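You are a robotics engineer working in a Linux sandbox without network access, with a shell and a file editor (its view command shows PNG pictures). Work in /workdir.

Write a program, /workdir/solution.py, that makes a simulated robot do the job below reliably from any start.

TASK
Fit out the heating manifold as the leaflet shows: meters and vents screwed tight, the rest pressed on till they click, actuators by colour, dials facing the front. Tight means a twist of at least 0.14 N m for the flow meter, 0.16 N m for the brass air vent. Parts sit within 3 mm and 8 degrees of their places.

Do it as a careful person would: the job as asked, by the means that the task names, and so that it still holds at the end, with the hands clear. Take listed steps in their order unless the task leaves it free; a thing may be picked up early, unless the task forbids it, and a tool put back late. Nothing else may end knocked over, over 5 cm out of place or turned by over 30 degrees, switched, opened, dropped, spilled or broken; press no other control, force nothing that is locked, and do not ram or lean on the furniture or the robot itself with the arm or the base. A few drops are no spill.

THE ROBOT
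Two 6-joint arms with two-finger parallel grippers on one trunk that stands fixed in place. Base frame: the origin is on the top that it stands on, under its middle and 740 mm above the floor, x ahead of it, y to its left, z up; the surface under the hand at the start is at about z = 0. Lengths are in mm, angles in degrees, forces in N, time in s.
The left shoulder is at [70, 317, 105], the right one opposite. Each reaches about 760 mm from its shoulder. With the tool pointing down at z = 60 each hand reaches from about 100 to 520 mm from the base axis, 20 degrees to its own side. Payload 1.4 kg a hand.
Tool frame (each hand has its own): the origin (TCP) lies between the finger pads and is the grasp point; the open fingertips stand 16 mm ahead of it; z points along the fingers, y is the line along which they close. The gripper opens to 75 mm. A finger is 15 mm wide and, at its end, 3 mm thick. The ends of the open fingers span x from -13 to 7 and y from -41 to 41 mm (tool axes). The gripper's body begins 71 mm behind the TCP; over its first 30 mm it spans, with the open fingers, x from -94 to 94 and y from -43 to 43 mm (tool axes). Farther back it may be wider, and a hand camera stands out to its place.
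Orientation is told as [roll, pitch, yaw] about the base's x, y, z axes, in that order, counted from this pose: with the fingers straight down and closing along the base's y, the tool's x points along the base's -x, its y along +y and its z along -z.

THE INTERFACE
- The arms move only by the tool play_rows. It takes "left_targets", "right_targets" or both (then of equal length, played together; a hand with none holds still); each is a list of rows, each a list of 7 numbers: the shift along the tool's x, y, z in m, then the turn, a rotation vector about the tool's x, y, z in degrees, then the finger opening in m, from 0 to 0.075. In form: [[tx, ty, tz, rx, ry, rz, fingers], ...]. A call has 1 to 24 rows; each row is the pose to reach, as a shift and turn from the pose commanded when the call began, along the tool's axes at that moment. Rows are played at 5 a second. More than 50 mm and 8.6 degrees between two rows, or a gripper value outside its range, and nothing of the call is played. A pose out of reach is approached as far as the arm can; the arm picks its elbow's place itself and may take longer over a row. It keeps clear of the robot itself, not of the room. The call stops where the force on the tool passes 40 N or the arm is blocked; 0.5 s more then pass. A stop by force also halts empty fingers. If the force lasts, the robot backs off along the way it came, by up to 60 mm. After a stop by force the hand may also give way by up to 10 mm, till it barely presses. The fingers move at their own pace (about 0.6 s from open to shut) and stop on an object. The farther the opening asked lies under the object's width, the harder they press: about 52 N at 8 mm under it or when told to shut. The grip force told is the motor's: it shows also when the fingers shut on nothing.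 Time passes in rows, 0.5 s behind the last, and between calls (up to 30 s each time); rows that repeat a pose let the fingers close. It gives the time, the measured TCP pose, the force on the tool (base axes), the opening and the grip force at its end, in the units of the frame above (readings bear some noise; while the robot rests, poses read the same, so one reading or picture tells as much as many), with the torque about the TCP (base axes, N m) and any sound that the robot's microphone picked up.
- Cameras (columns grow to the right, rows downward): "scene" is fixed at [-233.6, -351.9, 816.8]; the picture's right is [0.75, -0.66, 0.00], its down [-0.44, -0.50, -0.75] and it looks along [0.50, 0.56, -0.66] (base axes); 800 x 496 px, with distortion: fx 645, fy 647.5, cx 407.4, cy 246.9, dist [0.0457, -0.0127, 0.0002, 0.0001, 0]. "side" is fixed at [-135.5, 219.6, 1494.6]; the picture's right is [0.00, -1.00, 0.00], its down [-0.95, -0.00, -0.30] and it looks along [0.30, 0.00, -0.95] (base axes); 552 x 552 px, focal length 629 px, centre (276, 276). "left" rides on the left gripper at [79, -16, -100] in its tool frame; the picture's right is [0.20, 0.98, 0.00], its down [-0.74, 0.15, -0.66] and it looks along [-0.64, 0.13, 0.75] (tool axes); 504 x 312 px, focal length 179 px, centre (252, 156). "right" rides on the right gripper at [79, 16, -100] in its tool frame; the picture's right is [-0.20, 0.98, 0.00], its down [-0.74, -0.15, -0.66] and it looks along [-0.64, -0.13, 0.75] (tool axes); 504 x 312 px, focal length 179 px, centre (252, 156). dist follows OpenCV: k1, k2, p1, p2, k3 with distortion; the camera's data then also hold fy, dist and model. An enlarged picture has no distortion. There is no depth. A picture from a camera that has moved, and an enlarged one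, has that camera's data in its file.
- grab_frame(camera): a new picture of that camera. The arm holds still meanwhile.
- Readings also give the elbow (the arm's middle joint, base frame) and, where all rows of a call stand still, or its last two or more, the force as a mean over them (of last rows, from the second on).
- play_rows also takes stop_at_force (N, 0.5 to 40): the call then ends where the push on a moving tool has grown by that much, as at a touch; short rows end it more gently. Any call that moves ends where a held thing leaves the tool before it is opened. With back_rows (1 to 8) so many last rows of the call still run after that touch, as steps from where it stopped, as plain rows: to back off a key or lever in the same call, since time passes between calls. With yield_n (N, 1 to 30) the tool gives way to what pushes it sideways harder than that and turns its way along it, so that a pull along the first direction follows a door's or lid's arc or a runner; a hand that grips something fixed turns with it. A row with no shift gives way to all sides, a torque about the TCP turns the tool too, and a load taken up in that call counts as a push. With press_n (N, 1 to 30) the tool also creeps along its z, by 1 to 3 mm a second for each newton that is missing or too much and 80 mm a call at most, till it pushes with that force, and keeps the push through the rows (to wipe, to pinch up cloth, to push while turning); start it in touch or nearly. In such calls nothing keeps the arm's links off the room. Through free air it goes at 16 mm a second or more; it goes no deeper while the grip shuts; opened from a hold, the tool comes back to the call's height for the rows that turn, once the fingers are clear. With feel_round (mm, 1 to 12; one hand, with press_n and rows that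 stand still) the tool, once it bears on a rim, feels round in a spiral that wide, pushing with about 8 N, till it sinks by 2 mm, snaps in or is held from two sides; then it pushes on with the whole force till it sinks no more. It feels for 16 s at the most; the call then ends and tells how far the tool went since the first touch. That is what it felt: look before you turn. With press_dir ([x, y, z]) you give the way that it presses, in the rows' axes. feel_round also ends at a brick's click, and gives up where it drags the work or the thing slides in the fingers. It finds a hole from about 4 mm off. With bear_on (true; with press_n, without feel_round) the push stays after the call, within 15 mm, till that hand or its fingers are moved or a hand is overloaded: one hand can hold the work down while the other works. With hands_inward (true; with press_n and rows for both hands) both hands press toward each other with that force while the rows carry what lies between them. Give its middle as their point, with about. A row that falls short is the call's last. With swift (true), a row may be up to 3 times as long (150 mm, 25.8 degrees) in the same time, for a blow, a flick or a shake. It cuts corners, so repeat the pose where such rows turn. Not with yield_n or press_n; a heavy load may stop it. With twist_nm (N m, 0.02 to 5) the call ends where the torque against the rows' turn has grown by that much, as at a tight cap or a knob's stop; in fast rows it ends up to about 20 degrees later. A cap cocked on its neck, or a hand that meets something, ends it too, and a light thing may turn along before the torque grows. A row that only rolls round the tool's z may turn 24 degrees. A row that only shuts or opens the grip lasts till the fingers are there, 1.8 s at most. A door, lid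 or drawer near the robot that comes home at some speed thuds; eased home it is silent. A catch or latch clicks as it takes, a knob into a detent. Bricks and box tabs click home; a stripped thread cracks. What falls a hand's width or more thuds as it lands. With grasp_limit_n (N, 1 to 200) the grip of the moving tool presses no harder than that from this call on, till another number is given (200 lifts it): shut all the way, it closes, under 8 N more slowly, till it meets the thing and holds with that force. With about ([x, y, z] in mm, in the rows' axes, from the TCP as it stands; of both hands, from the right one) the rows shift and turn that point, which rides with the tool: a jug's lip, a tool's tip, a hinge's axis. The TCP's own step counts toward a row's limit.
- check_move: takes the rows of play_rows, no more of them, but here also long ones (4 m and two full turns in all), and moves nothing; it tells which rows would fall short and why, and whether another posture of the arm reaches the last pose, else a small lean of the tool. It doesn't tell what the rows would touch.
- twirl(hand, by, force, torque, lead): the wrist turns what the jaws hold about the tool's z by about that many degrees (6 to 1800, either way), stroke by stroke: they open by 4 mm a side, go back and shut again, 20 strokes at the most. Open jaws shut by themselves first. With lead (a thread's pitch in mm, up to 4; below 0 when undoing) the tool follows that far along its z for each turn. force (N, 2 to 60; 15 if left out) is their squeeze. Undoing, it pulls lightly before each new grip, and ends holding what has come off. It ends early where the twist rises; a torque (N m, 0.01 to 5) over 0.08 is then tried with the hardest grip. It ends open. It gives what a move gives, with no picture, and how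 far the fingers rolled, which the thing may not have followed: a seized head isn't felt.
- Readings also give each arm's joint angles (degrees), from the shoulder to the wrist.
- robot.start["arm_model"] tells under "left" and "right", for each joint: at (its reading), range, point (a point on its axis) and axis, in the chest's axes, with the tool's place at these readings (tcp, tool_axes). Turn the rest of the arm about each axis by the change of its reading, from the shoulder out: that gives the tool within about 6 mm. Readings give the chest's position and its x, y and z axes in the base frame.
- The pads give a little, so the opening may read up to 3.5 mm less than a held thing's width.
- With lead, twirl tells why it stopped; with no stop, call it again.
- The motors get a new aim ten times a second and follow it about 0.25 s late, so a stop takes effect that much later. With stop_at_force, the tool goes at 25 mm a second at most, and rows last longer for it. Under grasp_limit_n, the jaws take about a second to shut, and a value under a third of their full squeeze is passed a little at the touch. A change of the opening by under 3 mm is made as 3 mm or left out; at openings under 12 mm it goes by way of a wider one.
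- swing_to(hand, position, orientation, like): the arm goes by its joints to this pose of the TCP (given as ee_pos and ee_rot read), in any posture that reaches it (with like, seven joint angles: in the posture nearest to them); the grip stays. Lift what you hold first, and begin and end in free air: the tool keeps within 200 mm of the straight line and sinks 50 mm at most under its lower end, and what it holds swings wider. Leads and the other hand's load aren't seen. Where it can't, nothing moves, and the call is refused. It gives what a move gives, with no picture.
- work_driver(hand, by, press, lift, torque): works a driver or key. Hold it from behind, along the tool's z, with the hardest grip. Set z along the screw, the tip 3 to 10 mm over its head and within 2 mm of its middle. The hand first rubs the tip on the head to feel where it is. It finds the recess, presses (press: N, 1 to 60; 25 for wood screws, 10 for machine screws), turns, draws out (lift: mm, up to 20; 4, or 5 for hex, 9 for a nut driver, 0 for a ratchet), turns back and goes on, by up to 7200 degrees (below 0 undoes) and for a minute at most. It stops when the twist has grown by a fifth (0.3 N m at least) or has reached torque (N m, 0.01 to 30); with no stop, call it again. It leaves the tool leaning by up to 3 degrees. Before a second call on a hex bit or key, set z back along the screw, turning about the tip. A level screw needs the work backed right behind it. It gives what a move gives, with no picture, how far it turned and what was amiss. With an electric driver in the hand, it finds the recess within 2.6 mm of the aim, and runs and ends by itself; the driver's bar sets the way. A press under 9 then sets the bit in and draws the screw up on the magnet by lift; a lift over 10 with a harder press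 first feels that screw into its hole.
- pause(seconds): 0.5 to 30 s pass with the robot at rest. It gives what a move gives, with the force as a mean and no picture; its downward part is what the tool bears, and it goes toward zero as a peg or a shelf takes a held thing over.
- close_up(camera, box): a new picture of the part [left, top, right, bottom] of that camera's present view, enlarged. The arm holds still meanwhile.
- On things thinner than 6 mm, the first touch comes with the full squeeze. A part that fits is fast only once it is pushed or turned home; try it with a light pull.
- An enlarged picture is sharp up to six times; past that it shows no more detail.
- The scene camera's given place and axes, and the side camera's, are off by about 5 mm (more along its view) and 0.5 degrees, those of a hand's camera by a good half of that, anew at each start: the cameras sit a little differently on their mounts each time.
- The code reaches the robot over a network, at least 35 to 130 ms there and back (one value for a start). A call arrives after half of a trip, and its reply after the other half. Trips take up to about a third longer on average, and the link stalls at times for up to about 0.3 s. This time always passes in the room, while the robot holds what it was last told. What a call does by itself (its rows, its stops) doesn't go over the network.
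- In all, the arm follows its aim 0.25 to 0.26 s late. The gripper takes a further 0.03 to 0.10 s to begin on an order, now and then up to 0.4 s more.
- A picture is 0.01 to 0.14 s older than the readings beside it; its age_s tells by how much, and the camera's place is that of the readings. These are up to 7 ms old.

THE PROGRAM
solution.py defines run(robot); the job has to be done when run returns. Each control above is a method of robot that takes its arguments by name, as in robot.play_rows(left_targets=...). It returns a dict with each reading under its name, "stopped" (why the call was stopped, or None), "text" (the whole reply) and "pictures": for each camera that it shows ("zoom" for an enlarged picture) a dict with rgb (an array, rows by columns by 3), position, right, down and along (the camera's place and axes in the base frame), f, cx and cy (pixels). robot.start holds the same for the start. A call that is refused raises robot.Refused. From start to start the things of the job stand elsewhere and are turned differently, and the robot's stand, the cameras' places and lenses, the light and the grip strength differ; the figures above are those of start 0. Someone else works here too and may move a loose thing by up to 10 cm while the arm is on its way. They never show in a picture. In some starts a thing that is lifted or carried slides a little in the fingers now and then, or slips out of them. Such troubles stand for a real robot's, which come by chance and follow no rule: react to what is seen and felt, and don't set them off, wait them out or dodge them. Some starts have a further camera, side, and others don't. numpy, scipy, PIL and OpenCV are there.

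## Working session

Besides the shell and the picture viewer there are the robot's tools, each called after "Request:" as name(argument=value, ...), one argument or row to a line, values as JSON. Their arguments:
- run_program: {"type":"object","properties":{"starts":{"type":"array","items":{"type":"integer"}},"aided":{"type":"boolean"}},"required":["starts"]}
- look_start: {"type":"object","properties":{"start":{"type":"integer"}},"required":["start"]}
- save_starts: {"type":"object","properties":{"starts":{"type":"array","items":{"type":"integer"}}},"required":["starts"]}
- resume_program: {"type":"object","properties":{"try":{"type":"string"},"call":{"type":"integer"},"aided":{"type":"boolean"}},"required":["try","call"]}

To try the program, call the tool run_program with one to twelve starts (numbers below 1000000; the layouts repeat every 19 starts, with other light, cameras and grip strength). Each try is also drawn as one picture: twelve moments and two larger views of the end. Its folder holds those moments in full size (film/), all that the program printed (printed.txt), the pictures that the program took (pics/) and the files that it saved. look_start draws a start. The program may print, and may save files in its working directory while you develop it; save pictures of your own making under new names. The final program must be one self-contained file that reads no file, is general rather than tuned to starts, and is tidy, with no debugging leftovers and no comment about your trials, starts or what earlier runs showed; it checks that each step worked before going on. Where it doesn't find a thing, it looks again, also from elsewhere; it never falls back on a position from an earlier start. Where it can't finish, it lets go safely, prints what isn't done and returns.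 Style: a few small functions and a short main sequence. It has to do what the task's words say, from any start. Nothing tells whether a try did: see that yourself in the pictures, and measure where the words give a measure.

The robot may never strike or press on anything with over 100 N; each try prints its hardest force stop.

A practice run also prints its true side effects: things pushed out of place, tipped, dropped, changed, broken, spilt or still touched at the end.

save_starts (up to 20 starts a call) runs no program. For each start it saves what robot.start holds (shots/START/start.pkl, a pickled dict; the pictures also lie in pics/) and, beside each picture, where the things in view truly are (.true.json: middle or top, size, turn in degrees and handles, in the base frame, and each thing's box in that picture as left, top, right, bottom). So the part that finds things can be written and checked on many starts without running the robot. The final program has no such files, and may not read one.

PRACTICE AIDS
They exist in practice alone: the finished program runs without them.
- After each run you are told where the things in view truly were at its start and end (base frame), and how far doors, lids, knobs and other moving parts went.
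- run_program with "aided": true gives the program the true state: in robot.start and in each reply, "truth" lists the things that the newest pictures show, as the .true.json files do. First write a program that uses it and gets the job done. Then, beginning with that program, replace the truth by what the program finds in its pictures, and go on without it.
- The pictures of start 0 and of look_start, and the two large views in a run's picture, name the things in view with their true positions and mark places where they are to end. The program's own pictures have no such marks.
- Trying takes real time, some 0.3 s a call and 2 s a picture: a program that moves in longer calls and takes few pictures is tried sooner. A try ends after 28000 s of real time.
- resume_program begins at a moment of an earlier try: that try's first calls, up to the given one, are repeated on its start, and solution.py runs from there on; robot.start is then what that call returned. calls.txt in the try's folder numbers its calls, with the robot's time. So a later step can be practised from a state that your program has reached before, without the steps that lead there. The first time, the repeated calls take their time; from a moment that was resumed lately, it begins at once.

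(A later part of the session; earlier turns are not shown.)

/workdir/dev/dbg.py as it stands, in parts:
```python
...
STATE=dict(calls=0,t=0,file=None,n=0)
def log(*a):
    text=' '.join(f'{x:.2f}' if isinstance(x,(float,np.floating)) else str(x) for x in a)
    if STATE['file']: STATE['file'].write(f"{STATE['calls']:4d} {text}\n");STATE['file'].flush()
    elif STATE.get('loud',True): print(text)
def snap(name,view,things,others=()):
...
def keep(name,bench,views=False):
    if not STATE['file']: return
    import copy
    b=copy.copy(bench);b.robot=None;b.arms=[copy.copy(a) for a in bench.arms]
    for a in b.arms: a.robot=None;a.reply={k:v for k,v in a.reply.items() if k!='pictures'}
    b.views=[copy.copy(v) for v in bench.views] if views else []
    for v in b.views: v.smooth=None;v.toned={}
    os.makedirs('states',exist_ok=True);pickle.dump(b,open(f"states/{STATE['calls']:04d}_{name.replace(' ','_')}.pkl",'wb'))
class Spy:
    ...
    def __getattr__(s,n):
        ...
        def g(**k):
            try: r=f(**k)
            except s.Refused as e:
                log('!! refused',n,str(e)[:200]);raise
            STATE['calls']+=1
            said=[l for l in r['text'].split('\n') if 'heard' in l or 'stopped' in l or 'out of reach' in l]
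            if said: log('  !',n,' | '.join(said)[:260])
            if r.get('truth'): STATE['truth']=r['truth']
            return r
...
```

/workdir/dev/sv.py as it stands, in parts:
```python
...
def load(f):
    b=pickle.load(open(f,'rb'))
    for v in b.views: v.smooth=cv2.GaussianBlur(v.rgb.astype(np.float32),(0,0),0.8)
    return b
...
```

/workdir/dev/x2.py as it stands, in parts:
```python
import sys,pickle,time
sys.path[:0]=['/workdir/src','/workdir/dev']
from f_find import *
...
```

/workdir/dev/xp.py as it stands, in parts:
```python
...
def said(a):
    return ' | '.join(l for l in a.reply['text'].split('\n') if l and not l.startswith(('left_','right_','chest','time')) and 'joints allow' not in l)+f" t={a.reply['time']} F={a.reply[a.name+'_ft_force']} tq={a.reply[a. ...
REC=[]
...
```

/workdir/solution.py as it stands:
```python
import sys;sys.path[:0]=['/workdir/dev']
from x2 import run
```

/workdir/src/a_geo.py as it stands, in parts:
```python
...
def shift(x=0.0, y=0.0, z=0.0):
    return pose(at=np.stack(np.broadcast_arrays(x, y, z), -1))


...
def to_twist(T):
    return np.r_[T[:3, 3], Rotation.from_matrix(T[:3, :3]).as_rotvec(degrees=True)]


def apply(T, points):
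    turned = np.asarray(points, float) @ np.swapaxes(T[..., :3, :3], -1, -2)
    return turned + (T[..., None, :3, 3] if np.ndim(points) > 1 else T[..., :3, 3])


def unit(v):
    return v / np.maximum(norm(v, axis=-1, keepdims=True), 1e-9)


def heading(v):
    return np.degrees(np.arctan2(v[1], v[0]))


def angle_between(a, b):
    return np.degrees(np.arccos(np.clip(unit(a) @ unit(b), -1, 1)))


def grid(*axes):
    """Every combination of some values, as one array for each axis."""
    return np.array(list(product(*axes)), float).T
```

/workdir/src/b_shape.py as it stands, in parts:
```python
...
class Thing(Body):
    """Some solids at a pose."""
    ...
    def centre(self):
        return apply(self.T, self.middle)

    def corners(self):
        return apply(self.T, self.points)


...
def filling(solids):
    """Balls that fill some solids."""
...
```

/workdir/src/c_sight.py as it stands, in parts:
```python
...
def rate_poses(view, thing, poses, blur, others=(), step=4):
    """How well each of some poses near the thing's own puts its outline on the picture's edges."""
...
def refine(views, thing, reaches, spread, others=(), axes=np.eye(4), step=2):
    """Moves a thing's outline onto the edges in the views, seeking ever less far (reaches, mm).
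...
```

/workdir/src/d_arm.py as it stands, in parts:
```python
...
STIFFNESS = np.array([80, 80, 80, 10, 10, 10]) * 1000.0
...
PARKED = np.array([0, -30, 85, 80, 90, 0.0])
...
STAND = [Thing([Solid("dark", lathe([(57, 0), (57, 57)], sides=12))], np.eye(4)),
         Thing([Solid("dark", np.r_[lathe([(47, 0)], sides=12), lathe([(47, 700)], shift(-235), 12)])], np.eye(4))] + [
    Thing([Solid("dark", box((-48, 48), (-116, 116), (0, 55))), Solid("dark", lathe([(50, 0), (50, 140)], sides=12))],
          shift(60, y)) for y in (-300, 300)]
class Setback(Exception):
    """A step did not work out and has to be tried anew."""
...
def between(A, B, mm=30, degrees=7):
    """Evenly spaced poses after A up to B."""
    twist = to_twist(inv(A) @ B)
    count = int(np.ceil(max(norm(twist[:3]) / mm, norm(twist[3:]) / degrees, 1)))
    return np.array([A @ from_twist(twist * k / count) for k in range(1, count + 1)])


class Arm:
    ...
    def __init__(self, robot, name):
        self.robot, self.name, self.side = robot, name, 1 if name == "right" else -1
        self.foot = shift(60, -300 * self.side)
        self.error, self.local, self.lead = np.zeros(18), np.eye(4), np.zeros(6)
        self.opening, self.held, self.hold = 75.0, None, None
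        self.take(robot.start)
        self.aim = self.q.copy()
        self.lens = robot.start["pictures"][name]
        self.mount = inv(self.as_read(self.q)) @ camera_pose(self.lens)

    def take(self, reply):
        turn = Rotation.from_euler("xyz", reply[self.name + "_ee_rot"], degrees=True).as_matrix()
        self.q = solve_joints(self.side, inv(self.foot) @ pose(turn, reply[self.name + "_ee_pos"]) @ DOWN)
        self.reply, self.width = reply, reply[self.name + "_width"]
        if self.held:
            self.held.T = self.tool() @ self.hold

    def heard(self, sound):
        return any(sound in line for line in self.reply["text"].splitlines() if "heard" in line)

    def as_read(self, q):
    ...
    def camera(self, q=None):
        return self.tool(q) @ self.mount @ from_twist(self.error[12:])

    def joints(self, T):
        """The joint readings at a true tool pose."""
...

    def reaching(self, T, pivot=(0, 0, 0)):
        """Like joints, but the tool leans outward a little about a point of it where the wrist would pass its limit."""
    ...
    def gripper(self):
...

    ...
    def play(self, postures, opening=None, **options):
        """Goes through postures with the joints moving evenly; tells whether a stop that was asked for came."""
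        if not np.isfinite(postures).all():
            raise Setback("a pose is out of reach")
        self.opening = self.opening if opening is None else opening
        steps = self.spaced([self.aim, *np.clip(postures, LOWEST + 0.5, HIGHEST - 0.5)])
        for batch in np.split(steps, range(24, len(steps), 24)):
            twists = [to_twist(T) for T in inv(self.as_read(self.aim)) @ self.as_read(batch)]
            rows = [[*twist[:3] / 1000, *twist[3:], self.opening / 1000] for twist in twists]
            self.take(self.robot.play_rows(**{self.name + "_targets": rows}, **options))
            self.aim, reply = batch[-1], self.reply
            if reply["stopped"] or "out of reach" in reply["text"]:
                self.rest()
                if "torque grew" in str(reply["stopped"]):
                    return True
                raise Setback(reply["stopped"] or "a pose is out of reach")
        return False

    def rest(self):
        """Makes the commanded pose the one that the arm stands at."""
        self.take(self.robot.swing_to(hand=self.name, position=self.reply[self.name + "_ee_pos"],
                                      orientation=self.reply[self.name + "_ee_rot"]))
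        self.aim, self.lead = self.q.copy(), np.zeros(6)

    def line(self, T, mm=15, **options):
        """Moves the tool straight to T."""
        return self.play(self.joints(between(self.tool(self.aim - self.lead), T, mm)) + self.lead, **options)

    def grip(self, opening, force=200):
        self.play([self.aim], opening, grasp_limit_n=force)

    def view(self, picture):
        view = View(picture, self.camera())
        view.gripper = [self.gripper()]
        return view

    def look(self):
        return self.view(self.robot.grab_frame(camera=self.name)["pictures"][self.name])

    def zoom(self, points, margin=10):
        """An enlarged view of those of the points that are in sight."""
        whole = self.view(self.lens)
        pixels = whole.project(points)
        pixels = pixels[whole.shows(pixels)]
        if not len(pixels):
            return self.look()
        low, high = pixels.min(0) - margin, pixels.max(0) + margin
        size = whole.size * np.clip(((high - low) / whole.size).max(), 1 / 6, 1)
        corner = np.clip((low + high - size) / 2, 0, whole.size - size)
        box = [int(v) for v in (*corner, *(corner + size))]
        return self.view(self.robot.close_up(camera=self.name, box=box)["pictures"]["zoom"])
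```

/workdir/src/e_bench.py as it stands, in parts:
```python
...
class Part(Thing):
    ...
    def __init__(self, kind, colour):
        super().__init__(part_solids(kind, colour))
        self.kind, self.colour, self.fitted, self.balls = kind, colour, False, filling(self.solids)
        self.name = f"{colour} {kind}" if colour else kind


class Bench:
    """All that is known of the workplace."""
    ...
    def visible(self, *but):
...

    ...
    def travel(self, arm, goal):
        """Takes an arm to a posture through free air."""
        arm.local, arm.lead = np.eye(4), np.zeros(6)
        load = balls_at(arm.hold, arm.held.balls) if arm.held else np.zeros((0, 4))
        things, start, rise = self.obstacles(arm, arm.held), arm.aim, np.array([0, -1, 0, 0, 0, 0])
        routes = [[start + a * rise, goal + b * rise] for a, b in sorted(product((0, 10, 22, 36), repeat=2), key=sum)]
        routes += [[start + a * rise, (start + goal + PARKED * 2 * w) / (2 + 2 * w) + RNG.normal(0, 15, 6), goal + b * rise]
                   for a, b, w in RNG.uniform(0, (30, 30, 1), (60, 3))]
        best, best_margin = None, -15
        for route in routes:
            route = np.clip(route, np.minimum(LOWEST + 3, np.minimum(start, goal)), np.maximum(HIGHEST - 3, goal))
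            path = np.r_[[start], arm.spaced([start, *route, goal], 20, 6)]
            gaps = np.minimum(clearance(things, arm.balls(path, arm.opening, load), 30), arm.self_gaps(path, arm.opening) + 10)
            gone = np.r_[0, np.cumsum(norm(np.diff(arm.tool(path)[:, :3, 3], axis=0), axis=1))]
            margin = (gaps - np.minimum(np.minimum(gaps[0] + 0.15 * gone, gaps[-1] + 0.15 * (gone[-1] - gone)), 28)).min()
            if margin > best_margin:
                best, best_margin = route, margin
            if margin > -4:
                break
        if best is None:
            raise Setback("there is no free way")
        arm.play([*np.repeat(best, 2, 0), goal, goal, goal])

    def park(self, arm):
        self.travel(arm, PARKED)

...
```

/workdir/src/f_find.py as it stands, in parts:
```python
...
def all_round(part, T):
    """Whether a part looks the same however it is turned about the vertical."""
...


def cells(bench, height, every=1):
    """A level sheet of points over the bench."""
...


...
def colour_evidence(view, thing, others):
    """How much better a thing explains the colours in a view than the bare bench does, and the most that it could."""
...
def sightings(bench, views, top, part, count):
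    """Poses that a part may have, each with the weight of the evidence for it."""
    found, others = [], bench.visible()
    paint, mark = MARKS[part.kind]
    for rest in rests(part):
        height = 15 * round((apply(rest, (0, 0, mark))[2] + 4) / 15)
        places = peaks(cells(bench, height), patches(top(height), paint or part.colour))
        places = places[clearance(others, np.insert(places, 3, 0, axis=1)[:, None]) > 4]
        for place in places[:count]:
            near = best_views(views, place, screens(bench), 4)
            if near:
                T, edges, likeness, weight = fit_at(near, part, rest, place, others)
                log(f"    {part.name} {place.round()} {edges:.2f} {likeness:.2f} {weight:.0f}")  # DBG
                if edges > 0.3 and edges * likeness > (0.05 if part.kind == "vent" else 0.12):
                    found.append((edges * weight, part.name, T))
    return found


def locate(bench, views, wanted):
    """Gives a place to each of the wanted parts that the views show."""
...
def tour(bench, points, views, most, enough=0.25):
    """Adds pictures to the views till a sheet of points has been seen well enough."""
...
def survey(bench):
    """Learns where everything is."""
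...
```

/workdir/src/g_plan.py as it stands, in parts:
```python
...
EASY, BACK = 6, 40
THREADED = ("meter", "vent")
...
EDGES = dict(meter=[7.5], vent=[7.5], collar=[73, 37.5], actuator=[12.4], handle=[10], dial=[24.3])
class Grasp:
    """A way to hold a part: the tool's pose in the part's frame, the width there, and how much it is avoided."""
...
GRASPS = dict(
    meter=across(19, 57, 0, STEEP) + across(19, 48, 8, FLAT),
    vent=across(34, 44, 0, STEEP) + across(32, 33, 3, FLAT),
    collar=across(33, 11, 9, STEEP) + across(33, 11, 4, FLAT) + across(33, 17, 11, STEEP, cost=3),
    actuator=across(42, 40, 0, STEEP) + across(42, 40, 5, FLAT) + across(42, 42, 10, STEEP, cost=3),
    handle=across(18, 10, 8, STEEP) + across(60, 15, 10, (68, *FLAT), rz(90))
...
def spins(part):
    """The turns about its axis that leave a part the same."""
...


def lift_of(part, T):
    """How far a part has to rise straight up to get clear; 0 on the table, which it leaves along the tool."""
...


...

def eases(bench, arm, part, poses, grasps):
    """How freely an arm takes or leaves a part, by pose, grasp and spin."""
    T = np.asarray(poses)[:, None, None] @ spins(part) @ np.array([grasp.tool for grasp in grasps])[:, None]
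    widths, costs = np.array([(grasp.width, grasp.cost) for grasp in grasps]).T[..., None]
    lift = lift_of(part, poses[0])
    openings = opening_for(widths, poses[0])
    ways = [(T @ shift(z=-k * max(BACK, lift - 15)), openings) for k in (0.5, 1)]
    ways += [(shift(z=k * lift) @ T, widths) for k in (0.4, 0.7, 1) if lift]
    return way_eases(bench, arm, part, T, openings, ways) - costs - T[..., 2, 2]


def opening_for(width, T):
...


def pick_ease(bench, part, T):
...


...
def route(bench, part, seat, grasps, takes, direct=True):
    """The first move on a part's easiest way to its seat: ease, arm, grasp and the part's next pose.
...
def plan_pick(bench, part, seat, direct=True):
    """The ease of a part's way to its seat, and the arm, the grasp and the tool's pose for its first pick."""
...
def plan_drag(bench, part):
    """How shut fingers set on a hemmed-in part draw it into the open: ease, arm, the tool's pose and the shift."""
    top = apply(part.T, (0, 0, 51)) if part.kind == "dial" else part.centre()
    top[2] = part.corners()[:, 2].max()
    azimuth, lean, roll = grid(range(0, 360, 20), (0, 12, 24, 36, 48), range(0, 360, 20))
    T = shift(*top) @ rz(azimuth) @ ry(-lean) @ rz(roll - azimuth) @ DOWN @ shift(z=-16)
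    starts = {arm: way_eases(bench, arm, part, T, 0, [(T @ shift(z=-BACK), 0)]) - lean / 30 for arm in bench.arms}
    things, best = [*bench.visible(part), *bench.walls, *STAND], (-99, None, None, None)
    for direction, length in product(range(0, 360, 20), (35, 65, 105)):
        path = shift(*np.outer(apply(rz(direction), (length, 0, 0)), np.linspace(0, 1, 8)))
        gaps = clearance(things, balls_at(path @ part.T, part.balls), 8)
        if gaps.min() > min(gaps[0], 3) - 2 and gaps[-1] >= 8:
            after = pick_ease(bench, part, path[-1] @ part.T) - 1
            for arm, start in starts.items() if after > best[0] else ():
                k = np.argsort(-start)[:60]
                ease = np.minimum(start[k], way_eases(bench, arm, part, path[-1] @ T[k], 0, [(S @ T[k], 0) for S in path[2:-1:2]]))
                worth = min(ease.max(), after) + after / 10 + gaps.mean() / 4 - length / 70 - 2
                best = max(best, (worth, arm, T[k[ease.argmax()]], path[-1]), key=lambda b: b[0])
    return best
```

```bash
cd /workdir && python - <<'E'
f='src/d_arm.py';s=open(f).read()
s=s.replace('''        self.opening, self.held, self.hold = 75.0, None, None
''','''        self.opening, self.held, self.hold, self.way_out, self.sounds = 75.0, None, None, None, ""
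''')
s=s.replace('''    def heard(self, sound):
        return any(sound in line for line in self.reply["text"].splitlines() if "heard" in line)
''','''    def call(self, control, **arguments):
        try:
            reply = getattr(self.robot, control)(**arguments)
        except self.robot.Refused as refusal:
            raise Setback(refusal)
        self.sounds += "".join(line for line in reply["text"].splitlines() if "heard" in line)
        return reply
''')
s=s.replace('self.take(self.robot.play_rows(**{self.name + "_targets": rows}, **options))','self.take(self.call("play_rows", **{self.name + "_targets": rows}, **options))')
s=s.replace('''        self.take(self.robot.swing_to(hand=self.name, position=self.reply[self.name + "_ee_pos"],
                                      orientation=self.reply[self.name + "_ee_rot"]))
''','''        self.take(self.call("swing_to", hand=self.name, position=self.reply[self.name + "_ee_pos"],
                            orientation=self.reply[self.name + "_ee_rot"]))
''')
s=s.replace('''        self.aim, self.lead = self.q.copy(), np.zeros(6)

    def line''','''        self.aim, self.lead = self.q.copy(), np.zeros(6)

    def point(self):
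        """The point in the tool's frame that matters most: the held part's foot, or the fingers' ends."""
        return self.hold[:3, 3] if self.held else np.array([0, 0, 10.0])

    def follow(self, poses, **options):
        return self.play(self.reaching(poses, self.point()) + self.lead, **options)

    def line''')
s=s.replace('''        return self.play(self.joints(between(self.tool(self.aim - self.lead), T, mm)) + self.lead, **options)
''','''        return self.follow(between(self.tool(self.aim - self.lead), T, mm), **options)

    def settle(self, T, start, within):
        """Learns the lead with which the tool arrives at T when it comes from start."""
        for gain in (1, 0.7, 0.7, 0.5, 0.5):
            self.follow(np.r_[between(self.tool(self.aim - self.lead), start, 6), [start]])
            self.line(T, 3)
            miss = apply(T, self.point()) - apply(self.tool(), self.point())
            log("   miss", miss)  # DBG
            if norm(miss * (1, 1, 0.4)) < within:
                return
            if norm(miss) > 20:
                raise Setback("the hand is held up")
            self.lead = self.lead + gain * (self.reaching(T, self.point()) - self.q)

    def push(self, force):
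        """Aims the joints so that the tool pushes down with a force; the lead takes up the strain."""
        heights = apply(self.tool(self.q + np.r_[np.eye(6), -np.eye(6)] / 2), self.point())[:, 2]
        self.lead = np.degrees(np.degrees(heights[6:] - heights[:6]) * force / STIFFNESS)
        self.play(np.linspace(self.aim, self.q + self.lead, 4)[1:])
''')
s=s.replace('self.view(self.robot.grab_frame(camera=self.name)["pictures"]','self.view(self.call("grab_frame", camera=self.name)["pictures"]')
s=s.replace('self.view(self.robot.close_up(camera=self.name, box=box)["pictures"]','self.view(self.call("close_up", camera=self.name, box=box)["pictures"]')
s=s.replace('''    def view(self, picture):''','''    def withdraw(self):
        """Takes the hand out of a tight place the way that it came."""
        way_out, self.way_out = self.way_out, None
        if way_out is not None:
            self.line(way_out, 6)

    def view(self, picture):''')
open(f,'w').write(s)

f='src/e_bench.py';s=open(f).read()
s=s.replace('''        arm.local, arm.lead = np.eye(4), np.zeros(6)
''','''        if not np.isfinite(goal).all():
            raise Setback("a pose is out of reach")
        arm.withdraw()
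        for other in self.arms:
            if other is not arm and norm(other.aim - PARKED) > 1 and norm(goal - PARKED) > 1:
                self.park(other)
        arm.local, arm.lead = np.eye(4), np.zeros(6)
''')
s=s.replace('''        self.kind, self.colour, self.fitted, self.balls = kind, colour, False, filling(self.solids)
''','''        self.kind, self.colour, self.balls = kind, colour, filling(self.solids)
        self.seated = self.fitted = self.doubted = False
''')
open(f,'w').write(s)
f='src/f_find.py';s=open(f).read()
s=s.replace("    found, others = [], bench.visible()\n","    found, others = [], bench.visible() + STAND\n")
s=s.replace("found.append((edges * weight, part.name, T))","found.append((edges * weight * (0.4 if part.kind == \"dial\" and T[2, 2] > 0.9 else 1), part.name, T))")
open(f,'w').write(s)
f='src/g_plan.py';s=open(f).read()
s=s.replace("    top[2] = part.corners()[:, 2].max()\n","    top[2] = part.corners()[:, 2].max() - 5 * (part.kind == \"collar\" and all_round(part, part.T))\n")
open(f,'w').write(s)
E
cat > src/h_work.py <<'E'
from g_plan import *
# ---------------------------------------------------------------- looking closely


def about(point, T):
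    """The motion T as made about a point."""
    return shift(*point) @ T @ shift(*-point)


def inspect(bench, arm, part):
    """Fits a loose part's pose to close pictures. If they don't show it, it is lost; but not twice running."""
    others, seen = [*bench.visible(part), arm.gripper()], Thing(part.solids, part.T)
    x, y, yaw = grid(range(-12, 13, 2), range(-12, 13, 2), [0] if all_round(part, part.T) else range(-20, 21, 5))
    poses, whole = shift(x, y) @ about(part.centre(), rz(yaw)) @ part.T, arm.look()
    seen.T = poses[(rate_poses(whole, seen, poses, 2, others, 3) - np.hypot(x, y) / 400).argmax()]
    view = arm.zoom(seen.corners())
    seen.T, support = refine([view], seen, [4, 3, 2, 1, 0.7], [4, 4, 2.5, 0.3, 0.3, 8], others)
    gained, most = colour_evidence(whole, seen, bench.visible(part))
    log("  inspect", part.name, support, gained / most, seen.centre() - part.centre(), to_twist(seen.T @ inv(part.T))[3:])  # DBG
    snap("inspect " + part.name, view, [seen], others)  # DBG
    if support > 0.4 and gained > 0:
        part.T, part.doubted = seen.T, False
    elif not part.doubted:
        raise Lost(f"the {part.name} is not where it was")


def see_held(bench, arm):
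    """Fits the held part's pose in the fingers to close pictures."""
    part, tool = arm.held, arm.tool()
    others, whole = [arm.gripper()], arm.look()
    x, z, pitch = grid(range(-8, 9, 2), range(-8, 13, 2), range(-28, 29, 4))
    poses = tool @ shift(x, 0, z) @ about(np.array([0, 0, 6.0]), ry(pitch)) @ arm.hold
    rates = rate_poses(whole, part, poses, 1.5, others, 3) - np.sqrt(x ** 2 + z ** 2 + pitch ** 2 / 4) / 120
    seen = Thing(part.solids, poses[rates.argmax()])
    view = arm.zoom(seen.corners())
    T, support = refine([view], seen, [3, 2, 1, 0.7], [2, 1.5, 2, 1.5, 4, 1.5], others, tool)
    log("  held", support, to_twist(inv(tool) @ T @ inv(arm.hold)), "coarse", x[rates.argmax()], z[rates.argmax()], pitch[rates.argmax()])  # DBG
    snap("held " + part.name, view, [Thing(part.solids, T)], others)  # DBG
    if support > 0.35:
        part.T, arm.hold = T, inv(tool) @ T


def see_seat(bench, arm, seat):
    """Corrects the arm's place by close pictures of the manifold round a seat."""
    views = [arm.zoom(seat[:3, 3] + box((-50, 0, 50), (-70, 0, 70), (-15, 25)), 0), arm.look()]
    others = [arm.gripper(), *(part for part in bench.parts if part.seated or part is arm.held)]
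    T, support = refine(views, bench.manifold, [5, 3, 2, 1, 0.7], [4, 4, 4, 0.4, 0.4, 0.4], others)
    log("  seat", support, apply(T @ inv(bench.manifold.T), seat[:3, 3]) - seat[:3, 3])  # DBG
    snap("seat", views[0], [Thing(bench.manifold.solids, T)], others)  # DBG
    if support < 0.4:
        raise Setback("the manifold is not seen well")
    arm.local = bench.manifold.T @ inv(T) @ arm.local
    arm.take(arm.reply)


def search(bench, part, near):
    """Looks for a part round a place, then all over the bench."""
    for arm in bench.arms:
        arm.grip(75)
    x, y = np.mgrid[-120:121:20, -120:121:20]
    views, part.T = [], None
    for points, most in ((np.dstack([x + near[0], y + near[1], 0 * x + 10]), 4), (cells(bench, 10, 12), 14)):
        tour(bench, points, views, most, 1)
        locate(bench, views, [part])
        if part.T is not None:
            return


# ---------------------------------------------------------------- moving the parts


class Lost(Setback):
    """The part in work is not where it was thought to be."""


def close_on(arm, part, grasp, T):
    """Brings the open fingers round a part along the tool, and grips it."""
    back = max(BACK, lift_of(part, part.T) - 15)
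    arm.way_out = T @ shift(z=-back)
    arm.settle(T @ shift(z=12 - back), arm.way_out, 1.2)
    arm.line(T, 4)
    log("   at", to_twist(inv(T) @ arm.tool()))  # DBG
    arm.grip(0)
    log("  grip", arm.width, "for", grasp.width, arm.reply[arm.name + "_grasp_force"])  # DBG
    if not -6 < arm.width - grasp.width < 4:
        raise (Setback if part.seated else Lost)(f"the fingers missed the {part.name}")
    arm.held, arm.hold, arm.grasp = part, inv(T) @ part.T, grasp


def release(arm):
    """Lets go of the held part where it is and takes the fingers away."""
    part, arm.held = arm.held, None
    T = arm.tool()
    arm.grip(opening_for(arm.grasp.width, part.T))
    arm.way_out = T @ shift(z=-max(BACK, lift_of(part, part.T) - 15))
    arm.withdraw()


def pick(bench, part, arm, grasp, T):
    tool, before = inv(part.T) @ T, part.T
    arm.grip(opening_for(grasp.width, part.T))
    bench.travel(arm, arm.reaching(T @ shift(z=-BACK - 5)))
    inspect(bench, arm, part)
    if norm(apply(before, part.middle) - part.centre()) > 9 or angle_between(before[:3, 2], part.T[:3, 2]) > 12:
        raise Setback(f"the {part.name} has shifted")
    T, lift = part.T @ tool, lift_of(part, part.T)
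    close_on(arm, part, grasp, T)
    arm.way_out = shift(z=lift) @ T if lift else arm.way_out
    arm.withdraw()
    see_held(bench, arm)


def drag(bench, part, arm, T, move):
    """Draws a part over the table with the shut fingers set on it."""
    arm.grip(0, 10)
    bench.travel(arm, arm.reaching(T @ shift(z=-BACK)))
    before = part.centre()
    inspect(bench, arm, part)
    T = shift(*(part.centre() - before)) @ T
    arm.way_out = T @ shift(z=-BACK)
    arm.settle(T @ shift(z=-8), T @ shift(z=-22), 1.5)
    arm.line(shift(z=-7) @ T, 3)
    start = apply(arm.tool(), arm.point())
    arm.line(move @ shift(z=-7) @ T, 4)
    gone = apply(arm.tool(), arm.point()) - start
    log("  dragged", gone, "for", move[:3, 3], "z", arm.tool()[2, 3] - T[2, 3], arm.reply[arm.name + "_ft_force"])  # DBG
    part.T = shift(*gone[:2]) @ part.T
    arm.lead = np.zeros(6)
    arm.play([arm.q])
    arm.way_out = shift(z=8) @ arm.tool() @ shift(z=-BACK)
    arm.withdraw()
    inspect(bench, arm, part)


def set_down(bench, arm, P):
    part, T = arm.held, P @ inv(arm.hold)
    bench.travel(arm, arm.reaching(T @ shift(z=-BACK)))
    see_held(bench, arm)
    T = P @ inv(arm.hold)
    arm.settle(shift(z=10) @ T, shift(z=22) @ T, 2)
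    arm.line(shift(z=-2.5) @ T, 3)
    log("  down", to_twist(inv(P) @ part.T))  # DBG
    part.T = shift(*(part.T - P)[:2, 3]) @ P
    release(arm)


def put_on(bench, arm, seat):
    """Lines the held part up over its seat and lowers it till it is engaged."""
    part, edges = arm.held, EDGES[arm.held.kind]

    def above(height):
        return shift(z=height) @ seat @ inv(arm.hold)

    bench.travel(arm, arm.reaching(above(lift_of(part, seat)), arm.point()))
    for nudge in (0, 1, -1, 2, -2):
        arm.way_out = above(lift_of(part, seat))
        arm.settle(above(edges[0] + 10), above(edges[0] + 22), 8)
        arm.lead = arm.aim - arm.q
        see_seat(bench, arm, seat)
        see_held(bench, arm)
        aside = shift(*nudge * 1.2 * unit((arm.camera() - seat)[:2, 3]))
        for edge in edges:
            arm.settle(aside @ above(edge + 4), aside @ above(edge + 16), 0.6)
        arm.sounds = ""
        arm.line(aside @ above(-3), 3)
        log("  lowered", (part.T - seat)[:3, 3], "tilt", angle_between(part.T[:3, 2], UP), arm.reply[arm.name + "_ft_force"])  # DBG
        if thread_caught(bench, arm, seat) if part.kind in THREADED else part.T[2, 3] - seat[2, 3] < edges[-1] - 2.5:
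            part.seated = True
            return
        arm.withdraw()
    raise Setback(f"the {part.name} does not go on")


# ---------------------------------------------------------------- fastening


def free_arc(bench, arm, seat):
    """How far the hand can turn the held part on its seat, either way from where it is."""
    part, upright = arm.held, seat @ rz(heading((inv(seat) @ arm.held.T)[:3, 0]))
    free = eases(bench, arm, part, upright[None], [Grasp(inv(arm.hold), arm.grasp.width)], lifted=False)[0, 0]
    free = free > min(3, free[0] - 1)
    return [15 * sign * np.argmin(np.r_[free[::sign][sign > 0:][:12], False]) for sign in (1, -1)]


def swivel(arm, seat, T, start, end, **options):
    """Takes the tool along an arc about a seat's axis; the angles count from the pose T."""
    angles = np.linspace(start, end, int(abs(end - start) / 7) + 2)[1:]
    return arm.follow(about(seat[:3, 3], rz(angles)) @ T, **options)


def thread_caught(bench, arm, seat):
    """Gives a lowered part its first turn, and tries it with a light pull."""
    part = arm.held
    swivel(arm, seat, arm.tool(arm.aim - arm.lead), 0, max(free_arc(bench, arm, seat)[1], -120))
    T, height = shift(z=EDGES[part.kind][0]) @ about(seat[:3, 3], rz(heading((inv(seat) @ part.T)[:3, 0]))) @ seat @ inv(arm.hold), part.T[2, 3]
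    log("  turned", (part.T - seat)[:3, 3], arm.reply[arm.name + "_wrist_torque"])  # DBG
    arm.way_out = shift(z=25) @ T
    arm.line(shift(z=14) @ T, 3)
    rise = part.T[2, 3] - height
    log("  pulled", rise, arm.reply[arm.name + "_ft_force"])  # DBG
    if rise < 3.5:
        arm.line(T, 4)
    return rise < 3.5


def regrasp(bench, part, seat):
    """Grips a part that is on its seat from above."""
    grasps = [grasp for grasp in GRASPS[part.kind] if grasp.steep and not grasp.cost]
    ease = np.array([eases(bench, arm, part, [part.T], grasps, lifted=False)[0] for arm in bench.arms])
    k, g, spin = np.unravel_index(ease.argmax(), ease.shape)
    take_seated(bench, bench.arms[k], part, grasps[g], part.T @ spins(part)[spin] @ grasps[g].tool)
    return bench.arms[k]


def take_seated(bench, arm, part, grasp, T):
    arm.grip(opening_for(grasp.width, part.T))
    bench.travel(arm, arm.reaching(T @ shift(z=-max(BACK, lift_of(part, part.T) - 15))))
    see_seat(bench, arm, part.T)
    close_on(arm, part, grasp, T)


def tighten(bench, arm, seat):
    """Screws the held part down, stroke by stroke, till the twist rises."""
    part, turned = arm.held, 0
    start, end = free_arc(bench, arm, seat)
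    start, end = min(start, max(end, -60) + 135), max(end, min(start, 60) - 135)
    T = shift(z=4) @ seat @ rz(heading((inv(seat) @ part.T)[:3, 0])) @ inv(arm.hold)
    log("  arc", start, end)  # DBG
    angle = 0
    while turned < 2200:
        arm.held = None
        arm.grip(arm.grasp.width + 10)
        swivel(arm, seat, T, angle, start)
        log("   back", to_twist(inv(about(seat[:3, 3], rz(start)) @ T) @ arm.tool()))  # DBG
        arm.grip(0, dict(meter=44, vent=25)[part.kind])
        if arm.width < arm.grasp.width - 6:
            raise Lost(f"the {part.name} has left its port")
        arm.held, angle = part, end
        stop = swivel(arm, seat, T, start, end, twist_nm=0.22)
        log("   stroke", turned, stop, arm.width, arm.reply[arm.name + "_wrist_torque"], arm.reply[arm.name + "_ft_force"])  # DBG
        if stop:
            return
        turned += start - end
    raise Setback(f"the {part.name} does not get tight")


def press(arm):
    """Presses the held part down, ever harder, till it clicks; tells whether it did."""
    for force in (8, 14, 20, 26, 32):
        if "snap" not in arm.sounds:
            arm.push(force)
            log("   push", force, arm.held.T[:3, 3], arm.reply[arm.name + "_ft_force"])  # DBG
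    arm.push(0)
    return "snap" in arm.sounds


def turn_dial(bench, part, seat):
    """Turns a dial in its socket till it is as the seat has it; gives the arm that holds it then."""
    grasps = [grasp for grasp in GRASPS["dial"] if grasp.steep]
    for _ in range(4):
        yaw, tries = heading((inv(seat) @ part.T)[:3, 0]), []
        for arm, end in product(bench.arms, (-yaw, 360 * np.sign(yaw) - yaw)):
            angles = np.linspace(0, end, 25)
            ease = np.minimum.accumulate(eases(bench, arm, part, part.T @ rz(angles), grasps, lifted=False))
            worth = np.minimum(ease, 4) * 100 + ease * 3 - abs(end - angles)[:, None, None] - abs(end) / 20
            k, g, spin = np.unravel_index(worth.argmax(), worth.shape)
            tries.append((worth.max(), arm, grasps[g], spins(part)[spin], angles[k], k == 24))
        _, arm, grasp, spin, angle, arrived = max(tries, key=lambda t: t[0])
        log("  turn dial", yaw, angle, _)  # DBG
        T = part.T @ spin @ grasp.tool
        take_seated(bench, arm, part, grasp, T)
        swivel(arm, seat, T, 0, angle * 0.7)
        arm.sounds = ""
        swivel(arm, seat, T, angle * 0.7, angle)
        log("  turned", to_twist(inv(seat) @ part.T))  # DBG
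        if arrived:
            return arm
        leave_seated(arm, seat)
    raise Setback("the dial can't be turned to the front")


def leave_seated(arm, seat):
    part = arm.held
    height = np.clip(part.T[2, 3] - seat[2, 3], 0, 8)
    part.T = shift(z=height) @ seat @ rz(heading((inv(seat) @ part.T)[:3, 0]))
    release(arm)


def fasten(bench, part, seat):
    arm = next((arm for arm in bench.arms if arm.held), None)
    if arm and (part.kind == "dial" or not arm.grasp.steep):
        arm = leave_seated(arm, seat)
    arm = turn_dial(bench, part, seat) if part.kind == "dial" else arm or regrasp(bench, part, seat)
    if part.kind in THREADED:
        tighten(bench, arm, seat)
    elif not press(arm):
        leave_seated(arm, seat)
        part.T = part.T @ rz(180)
        raise Setback(f"the {part.name} did not click")
    leave_seated(arm, seat)
    check_seated(bench, arm, part, seat)
    part.fitted = True


def check_seated(bench, arm, part, seat):
    see_seat(bench, arm, seat)
    part.T = seat @ rz(heading((inv(seat) @ part.T)[:3, 0]))
    view, others = arm.zoom(part.corners()), [*bench.visible(part), arm.gripper()]
    T, support = refine([view], part, [4, 3, 2, 1, 0.7], [0.7, 0.7, 4, 1, 1, 6], others)
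    log("  check", part.name, support, to_twist(inv(seat) @ T))  # DBG
    snap("check " + part.name, view, [Thing(part.solids, T)], others)  # DBG


# ---------------------------------------------------------------- the job


def seats(bench):
    """What goes where, in the leaflet's order."""
    front, rear = (bench.manifold.T @ bar for bar in BARS)
    return ([("meter", front @ shift(0, y, 86)) for y in PORTS]
            + [("collar", front @ shift(0, y, 83.2)) for y in PORTS]
            + [("vent", bar @ shift(0, VENT_Y, 86)) for bar in (front, rear)]
            + [(f"{colour} actuator", rear @ shift(0, y, 88.6)) for y, colour in zip(PORTS, bench.zones)]
            + [(f"{colour} handle", bar @ shift(0, VALVE_Y, 90.7) @ rz(90)) for colour, bar in (("blue", rear), ("red", front))]
            + [("dial", bar @ shift(0, DIAL_Y, 84.5)) for bar in (rear, front)])


def fetch(bench, part, seat):
    """Picks a part up, or first draws it into the open."""
    ease, *plan = plan_pick(bench, part, seat)
    log(" pick", part.name, part.centre(), ease, plan[0].name, GRASPS[part.kind].index(plan[1]))  # DBG
    if ease < 4 and not lift_of(part, part.T):
        drag_ease, *drag_plan = plan_drag(bench, part)
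        log(" drag", drag_ease)  # DBG
        if drag_ease > max(ease + 1, -2):
            return drag(bench, part, *drag_plan)
    if ease < -1:
        raise Lost(f"the {part.name} is out of reach")
    pick(bench, part, *plan)


def deliver(bench, arm, seat):
    """Takes the held part to its seat, or to a place where it can be gripped better."""
    takes = np.array([[20 if other is arm else -99] for other in bench.arms])
    ease, _, _, P = route(bench, arm.held, seat, [Grasp(inv(arm.hold), arm.grasp.width)], takes)
    log(" deliver", ease, P[:3, 3])  # DBG
    (put_on if P[2, 3] > 75 else set_down)(bench, arm, P)


def recover(bench, part, seat, trouble):
    """Frees the hands after a setback."""
    for arm in bench.arms:
        with suppress(Setback):
            if arm.held and (arm.width < arm.grasp.width - 6 or "left the tool" in str(trouble)):
                arm.held, trouble = None, Lost()
            if arm.held and part.seated:
                leave_seated(arm, seat)
            if not arm.held and arm.way_out is not None and arm.opening < 1 < arm.width:
                arm.grip(min(arm.width + 12, 75))
            arm.withdraw()
    if isinstance(trouble, Lost):
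        part.seated, part.doubted = False, True
        with suppress(Setback):
            search(bench, part, seat[:3, 3] if part.T is None else part.centre())


def install(bench, name, seat):
    """Gets one part onto its seat and fast; tells whether that worked."""
    spare = [part for part in bench.parts if part.name == name and not part.seated]
    part, setbacks = max(spare, key=lambda part: -99 if part.T is None else pick_ease(bench, part, part.T)), 0
    log("==", name)  # DBG
    for _ in range(24):
        holder = next((arm for arm in bench.arms if arm.held), None)
        keep(name, bench)  # DBG
        try:
            if part.T is None:
                raise Lost(f"the {name} has not been seen")
            elif part.seated:
                fasten(bench, part, seat)
                return True
            elif holder:
                deliver(bench, holder, seat)
            else:
                fetch(bench, part, seat)
        except Setback as trouble:
            log("!! SETBACK", trouble)  # DBG
            recover(bench, part, seat, trouble)
            setbacks += 1
            if setbacks > 6:
                break
    return False
E
python - <<'E'
f='/workdir/src/g_plan.py';s=open(f).read()
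s=s.replace("def eases(bench, arm, part, poses, grasps):","def eases(bench, arm, part, poses, grasps, lifted=True):")
s=s.replace("for k in (0.4, 0.7, 1) if lift]","for k in (0.4, 0.7, 1) if lift and lifted]")
open(f,'w').write(s)
E
cat > dev/x3.py <<'E'
"""whole job, or part of it; dev/cfg.py tells what"""
import sys,pickle,time,glob,os,traceback
sys.path[:0]=['/workdir/src','/workdir/dev']
from h_work import *
import h_work,dbg
from dbg import Spy
def run(robot):
    cfg={};exec(open('/workdir/dev/cfg.py').read(),cfg)
    t0=time.process_time();todo=cfg.get('steps',range(18))
    if robot.start['time']>0:
        f=next(f for f in cfg['states'] if abs(pickle.load(open(f,'rb')).time-robot.start['time'])<0.051)
        b=pickle.load(open(f,'rb'));b.robot=Spy(robot,int(os.path.basename(f)[:4]))
        for a in b.arms: a.robot=b.robot
        todo=[k for k in todo if k>=b.step]
    else:
        b=Bench(Spy(robot));b.step=0;survey(b);keep('survey',b,True);todo=cfg.get('only',todo)
    S=seats(b);out=[]
    for k in todo:
        b.step=k;c=STATE['calls']
        ok=install(b,*S[k]);out.append(f"{k}{'' if ok else ' FAILED'}")
        if not ok and cfg.get('halt',True): break
    b.step+=1;keep('end',b)
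    if not any(a.held for a in b.arms):
        for a in b.arms: b.park(a)
    L=open('log.txt').read().split('\n')
    print(' '.join(out),'cpu',round(time.process_time()-t0),[l.replace('!! SETBACK ','').strip()[:60] for l in L if 'SETBACK' in l])
E
python - <<'E'
f='/workdir/dev/dbg.py';s=open(f).read()
s=s.replace("b=copy.copy(bench);b.robot=None;","b=copy.copy(bench);b.time=STATE['t'];b.robot=None;")
s=s.replace("            STATE['calls']+=1\n","            STATE['calls']+=1;STATE['t']=r.get('time',STATE['t'])\n")
open(f,'w').write(s)
f='/workdir/src/h_work.py';s=open(f).read()
s=s.replace('''    spare = [part for part in bench.parts if part.name == name and not part.seated]
    part, setbacks = max(spare, key=lambda part: -99 if part.T is None else pick_ease(bench, part, part.T)), 0
''','''    spare = [part for part in bench.parts if part.name == name and not part.fitted]
    part, setbacks = max(spare, key=lambda part: -99 if part.T is None else pick_ease(bench, part, part.T)), 0
    part = next((p for p in spare if p.seated or any(a.held is p for a in bench.arms)), part)  # DBG
''')
open(f,'w').write(s)
E
echo "steps=[0,1]" > dev/cfg.py; sed -i 's/x2/x3/' solution.py; head -5 runs/036_start0/calls.txt
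```

```text
1 0.1 s grab_frame
2 6.4 s play_rows
3 9.6 s play_rows
4 12.9 s play_rows
5 13.0 s grab_frame
```

Request:
run_program(
  starts=[0,3],
)

```text
start 0: the program ran to its end; ended at 641 s after 280 calls; force stops 0; side effects: none; picture: runs/037_start0/film.png
truly, at the start (base frame, mm): flow meter middle [274.0, -5.0, 53.0], turned -79.0 degrees; flow meter middle [287.0, -70.0, 53.0], turned -79.0 degrees; flow meter middle [299.0, -134.0, 53.0], turned -79.0 degrees; flow meter middle [336.0, 7.0, 53.0], turned -79.0 degrees; red locking collar middle [272.0, 581.0, 11.0], turned 39.0 degrees; red locking collar middle [69.0, 483.0, 11.0], turned -146.0 degrees; red locking collar middle [278.0, 741.0, 11.0], turned 90.0 degrees; red locking collar middle [521.0, 413.0, 11.0], turned 2.0 degrees; brass air vent middle [349.0, -57.0, 52.0], turned -79.0 degrees; brass air vent middle [362.0, -122.0, 52.0], turned -79.0 degrees; green actuator middle [354.0, 503.0, 26.0], turned -101.0 degrees; yellow actuator middle [382.0, 718.0, 21.0], turned 117.0 degrees; purple actuator middle [436.0, 539.0, 26.0], turned -75.0 degrees; orange actuator middle [365.0, 592.0, 26.0], turned -108.0 degrees; red valve handle middle [143.0, 505.0, 9.0], turned -176.0 degrees; blue valve handle middle [621.0, 540.0, 9.0], turned 140.0 degrees
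truly, at the end (base frame, mm): flow meter middle [274.0, -5.0, 53.0], turned -79.0 degrees; flow meter middle [285.0, 260.0, 121.0], turned -15.0 degrees; flow meter middle [285.0, 310.0, 121.0], turned 52.0 degrees; flow meter middle [336.0, 8.0, 53.0], turned -79.0 degrees; red locking collar middle [272.0, 581.0, 11.0], turned 39.0 degrees; red locking collar middle [69.0, 483.0, 11.0], turned -146.0 degrees; red locking collar middle [278.0, 741.0, 11.0], turned 90.0 degrees; red locking collar middle [521.0, 413.0, 11.0], turned 2.0 degrees; brass air vent middle [349.0, -57.0, 52.0], turned -79.0 degrees; brass air vent middle [362.0, -122.0, 52.0], turned -79.0 degrees; green actuator middle [354.0, 503.0, 26.0], turned -101.0 degrees; yellow actuator middle [382.0, 718.0, 21.0], turned 117.0 degrees; purple actuator middle [436.0, 539.0, 26.0], turned -75.0 degrees; orange actuator middle [365.0, 592.0, 26.0], turned -108.0 degrees; red valve handle middle [143.0, 505.0, 9.0], turned -176.0 degrees; blue valve handle middle [621.0, 540.0, 9.0], turned 140.0 degrees
0 1 cpu 31 []

start 3: the program ran to its end; ended at 621 s after 273 calls; force stops 0; side effects: none; picture: runs/037_start3/film.png
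truly, at the start (base frame, mm): flow meter middle [265.0, -436.0, 53.0], turned -100.0 degrees; flow meter middle [254.0, -501.0, 53.0], turned -100.0 degrees; flow meter middle [243.0, -566.0, 53.0], turned -100.0 degrees; flow meter middle [328.0, -446.0, 53.0], turned -100.0 degrees; red locking collar middle [190.0, 170.0, 11.0], turned -164.0 degrees; red locking collar middle [430.0, 252.0, 11.0], turned -125.0 degrees; red locking collar middle [251.0, 337.0, 11.0], turned 164.0 degrees; red locking collar middle [181.0, -12.0, 11.0], turned 35.0 degrees; brass air vent middle [317.0, -512.0, 52.0], turned -100.0 degrees; brass air vent middle [306.0, -577.0, 52.0], turned -100.0 degrees; green actuator middle [271.0, 113.0, 26.0], turned -61.0 degrees; yellow actuator middle [323.0, 283.0, 21.0], turned -17.0 degrees; purple actuator middle [478.0, 60.0, 26.0], turned -101.0 degrees; orange actuator middle [508.0, 201.0, 26.0], turned -52.0 degrees; red valve handle middle [156.0, 352.0, 9.0], turned 105.0 degrees; blue valve handle middle [545.0, -119.0, 9.0], turned 20.0 degrees
truly, at the end (base frame, mm): flow meter middle [285.0, -90.0, 121.0], turned -27.0 degrees; flow meter middle [254.0, -501.0, 53.0], turned -100.0 degrees; flow meter middle [243.0, -566.0, 53.0], turned -100.0 degrees; flow meter middle [285.0, -140.0, 121.0], turned -88.0 degrees; red locking collar middle [190.0, 170.0, 11.0], turned -164.0 degrees; red locking collar middle [251.0, 337.0, 11.0], turned 164.0 degrees; red locking collar middle [181.0, -12.0, 11.0], turned 35.0 degrees; brass air vent middle [317.0, -512.0, 52.0], turned -100.0 degrees; brass air vent middle [306.0, -577.0, 52.0], turned -100.0 degrees; green actuator middle [271.0, 113.0, 26.0], turned -61.0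 degrees; yellow actuator middle [323.0, 283.0, 21.0], turned -17.0 degrees; purple actuator middle [478.0, 60.0, 26.0], turned -101.0 degrees; orange actuator middle [508.0, 201.0, 26.0], turned -52.0 degrees; red valve handle middle [156.0, 352.0, 9.0], turned 105.0 degrees; blue valve handle middle [545.0, -119.0, 9.0], turned 20.0 degrees; dial thermometer middle [157.0, -235.0, 7.0], turned -62.0 degrees
0 1 cpu 30 []
```

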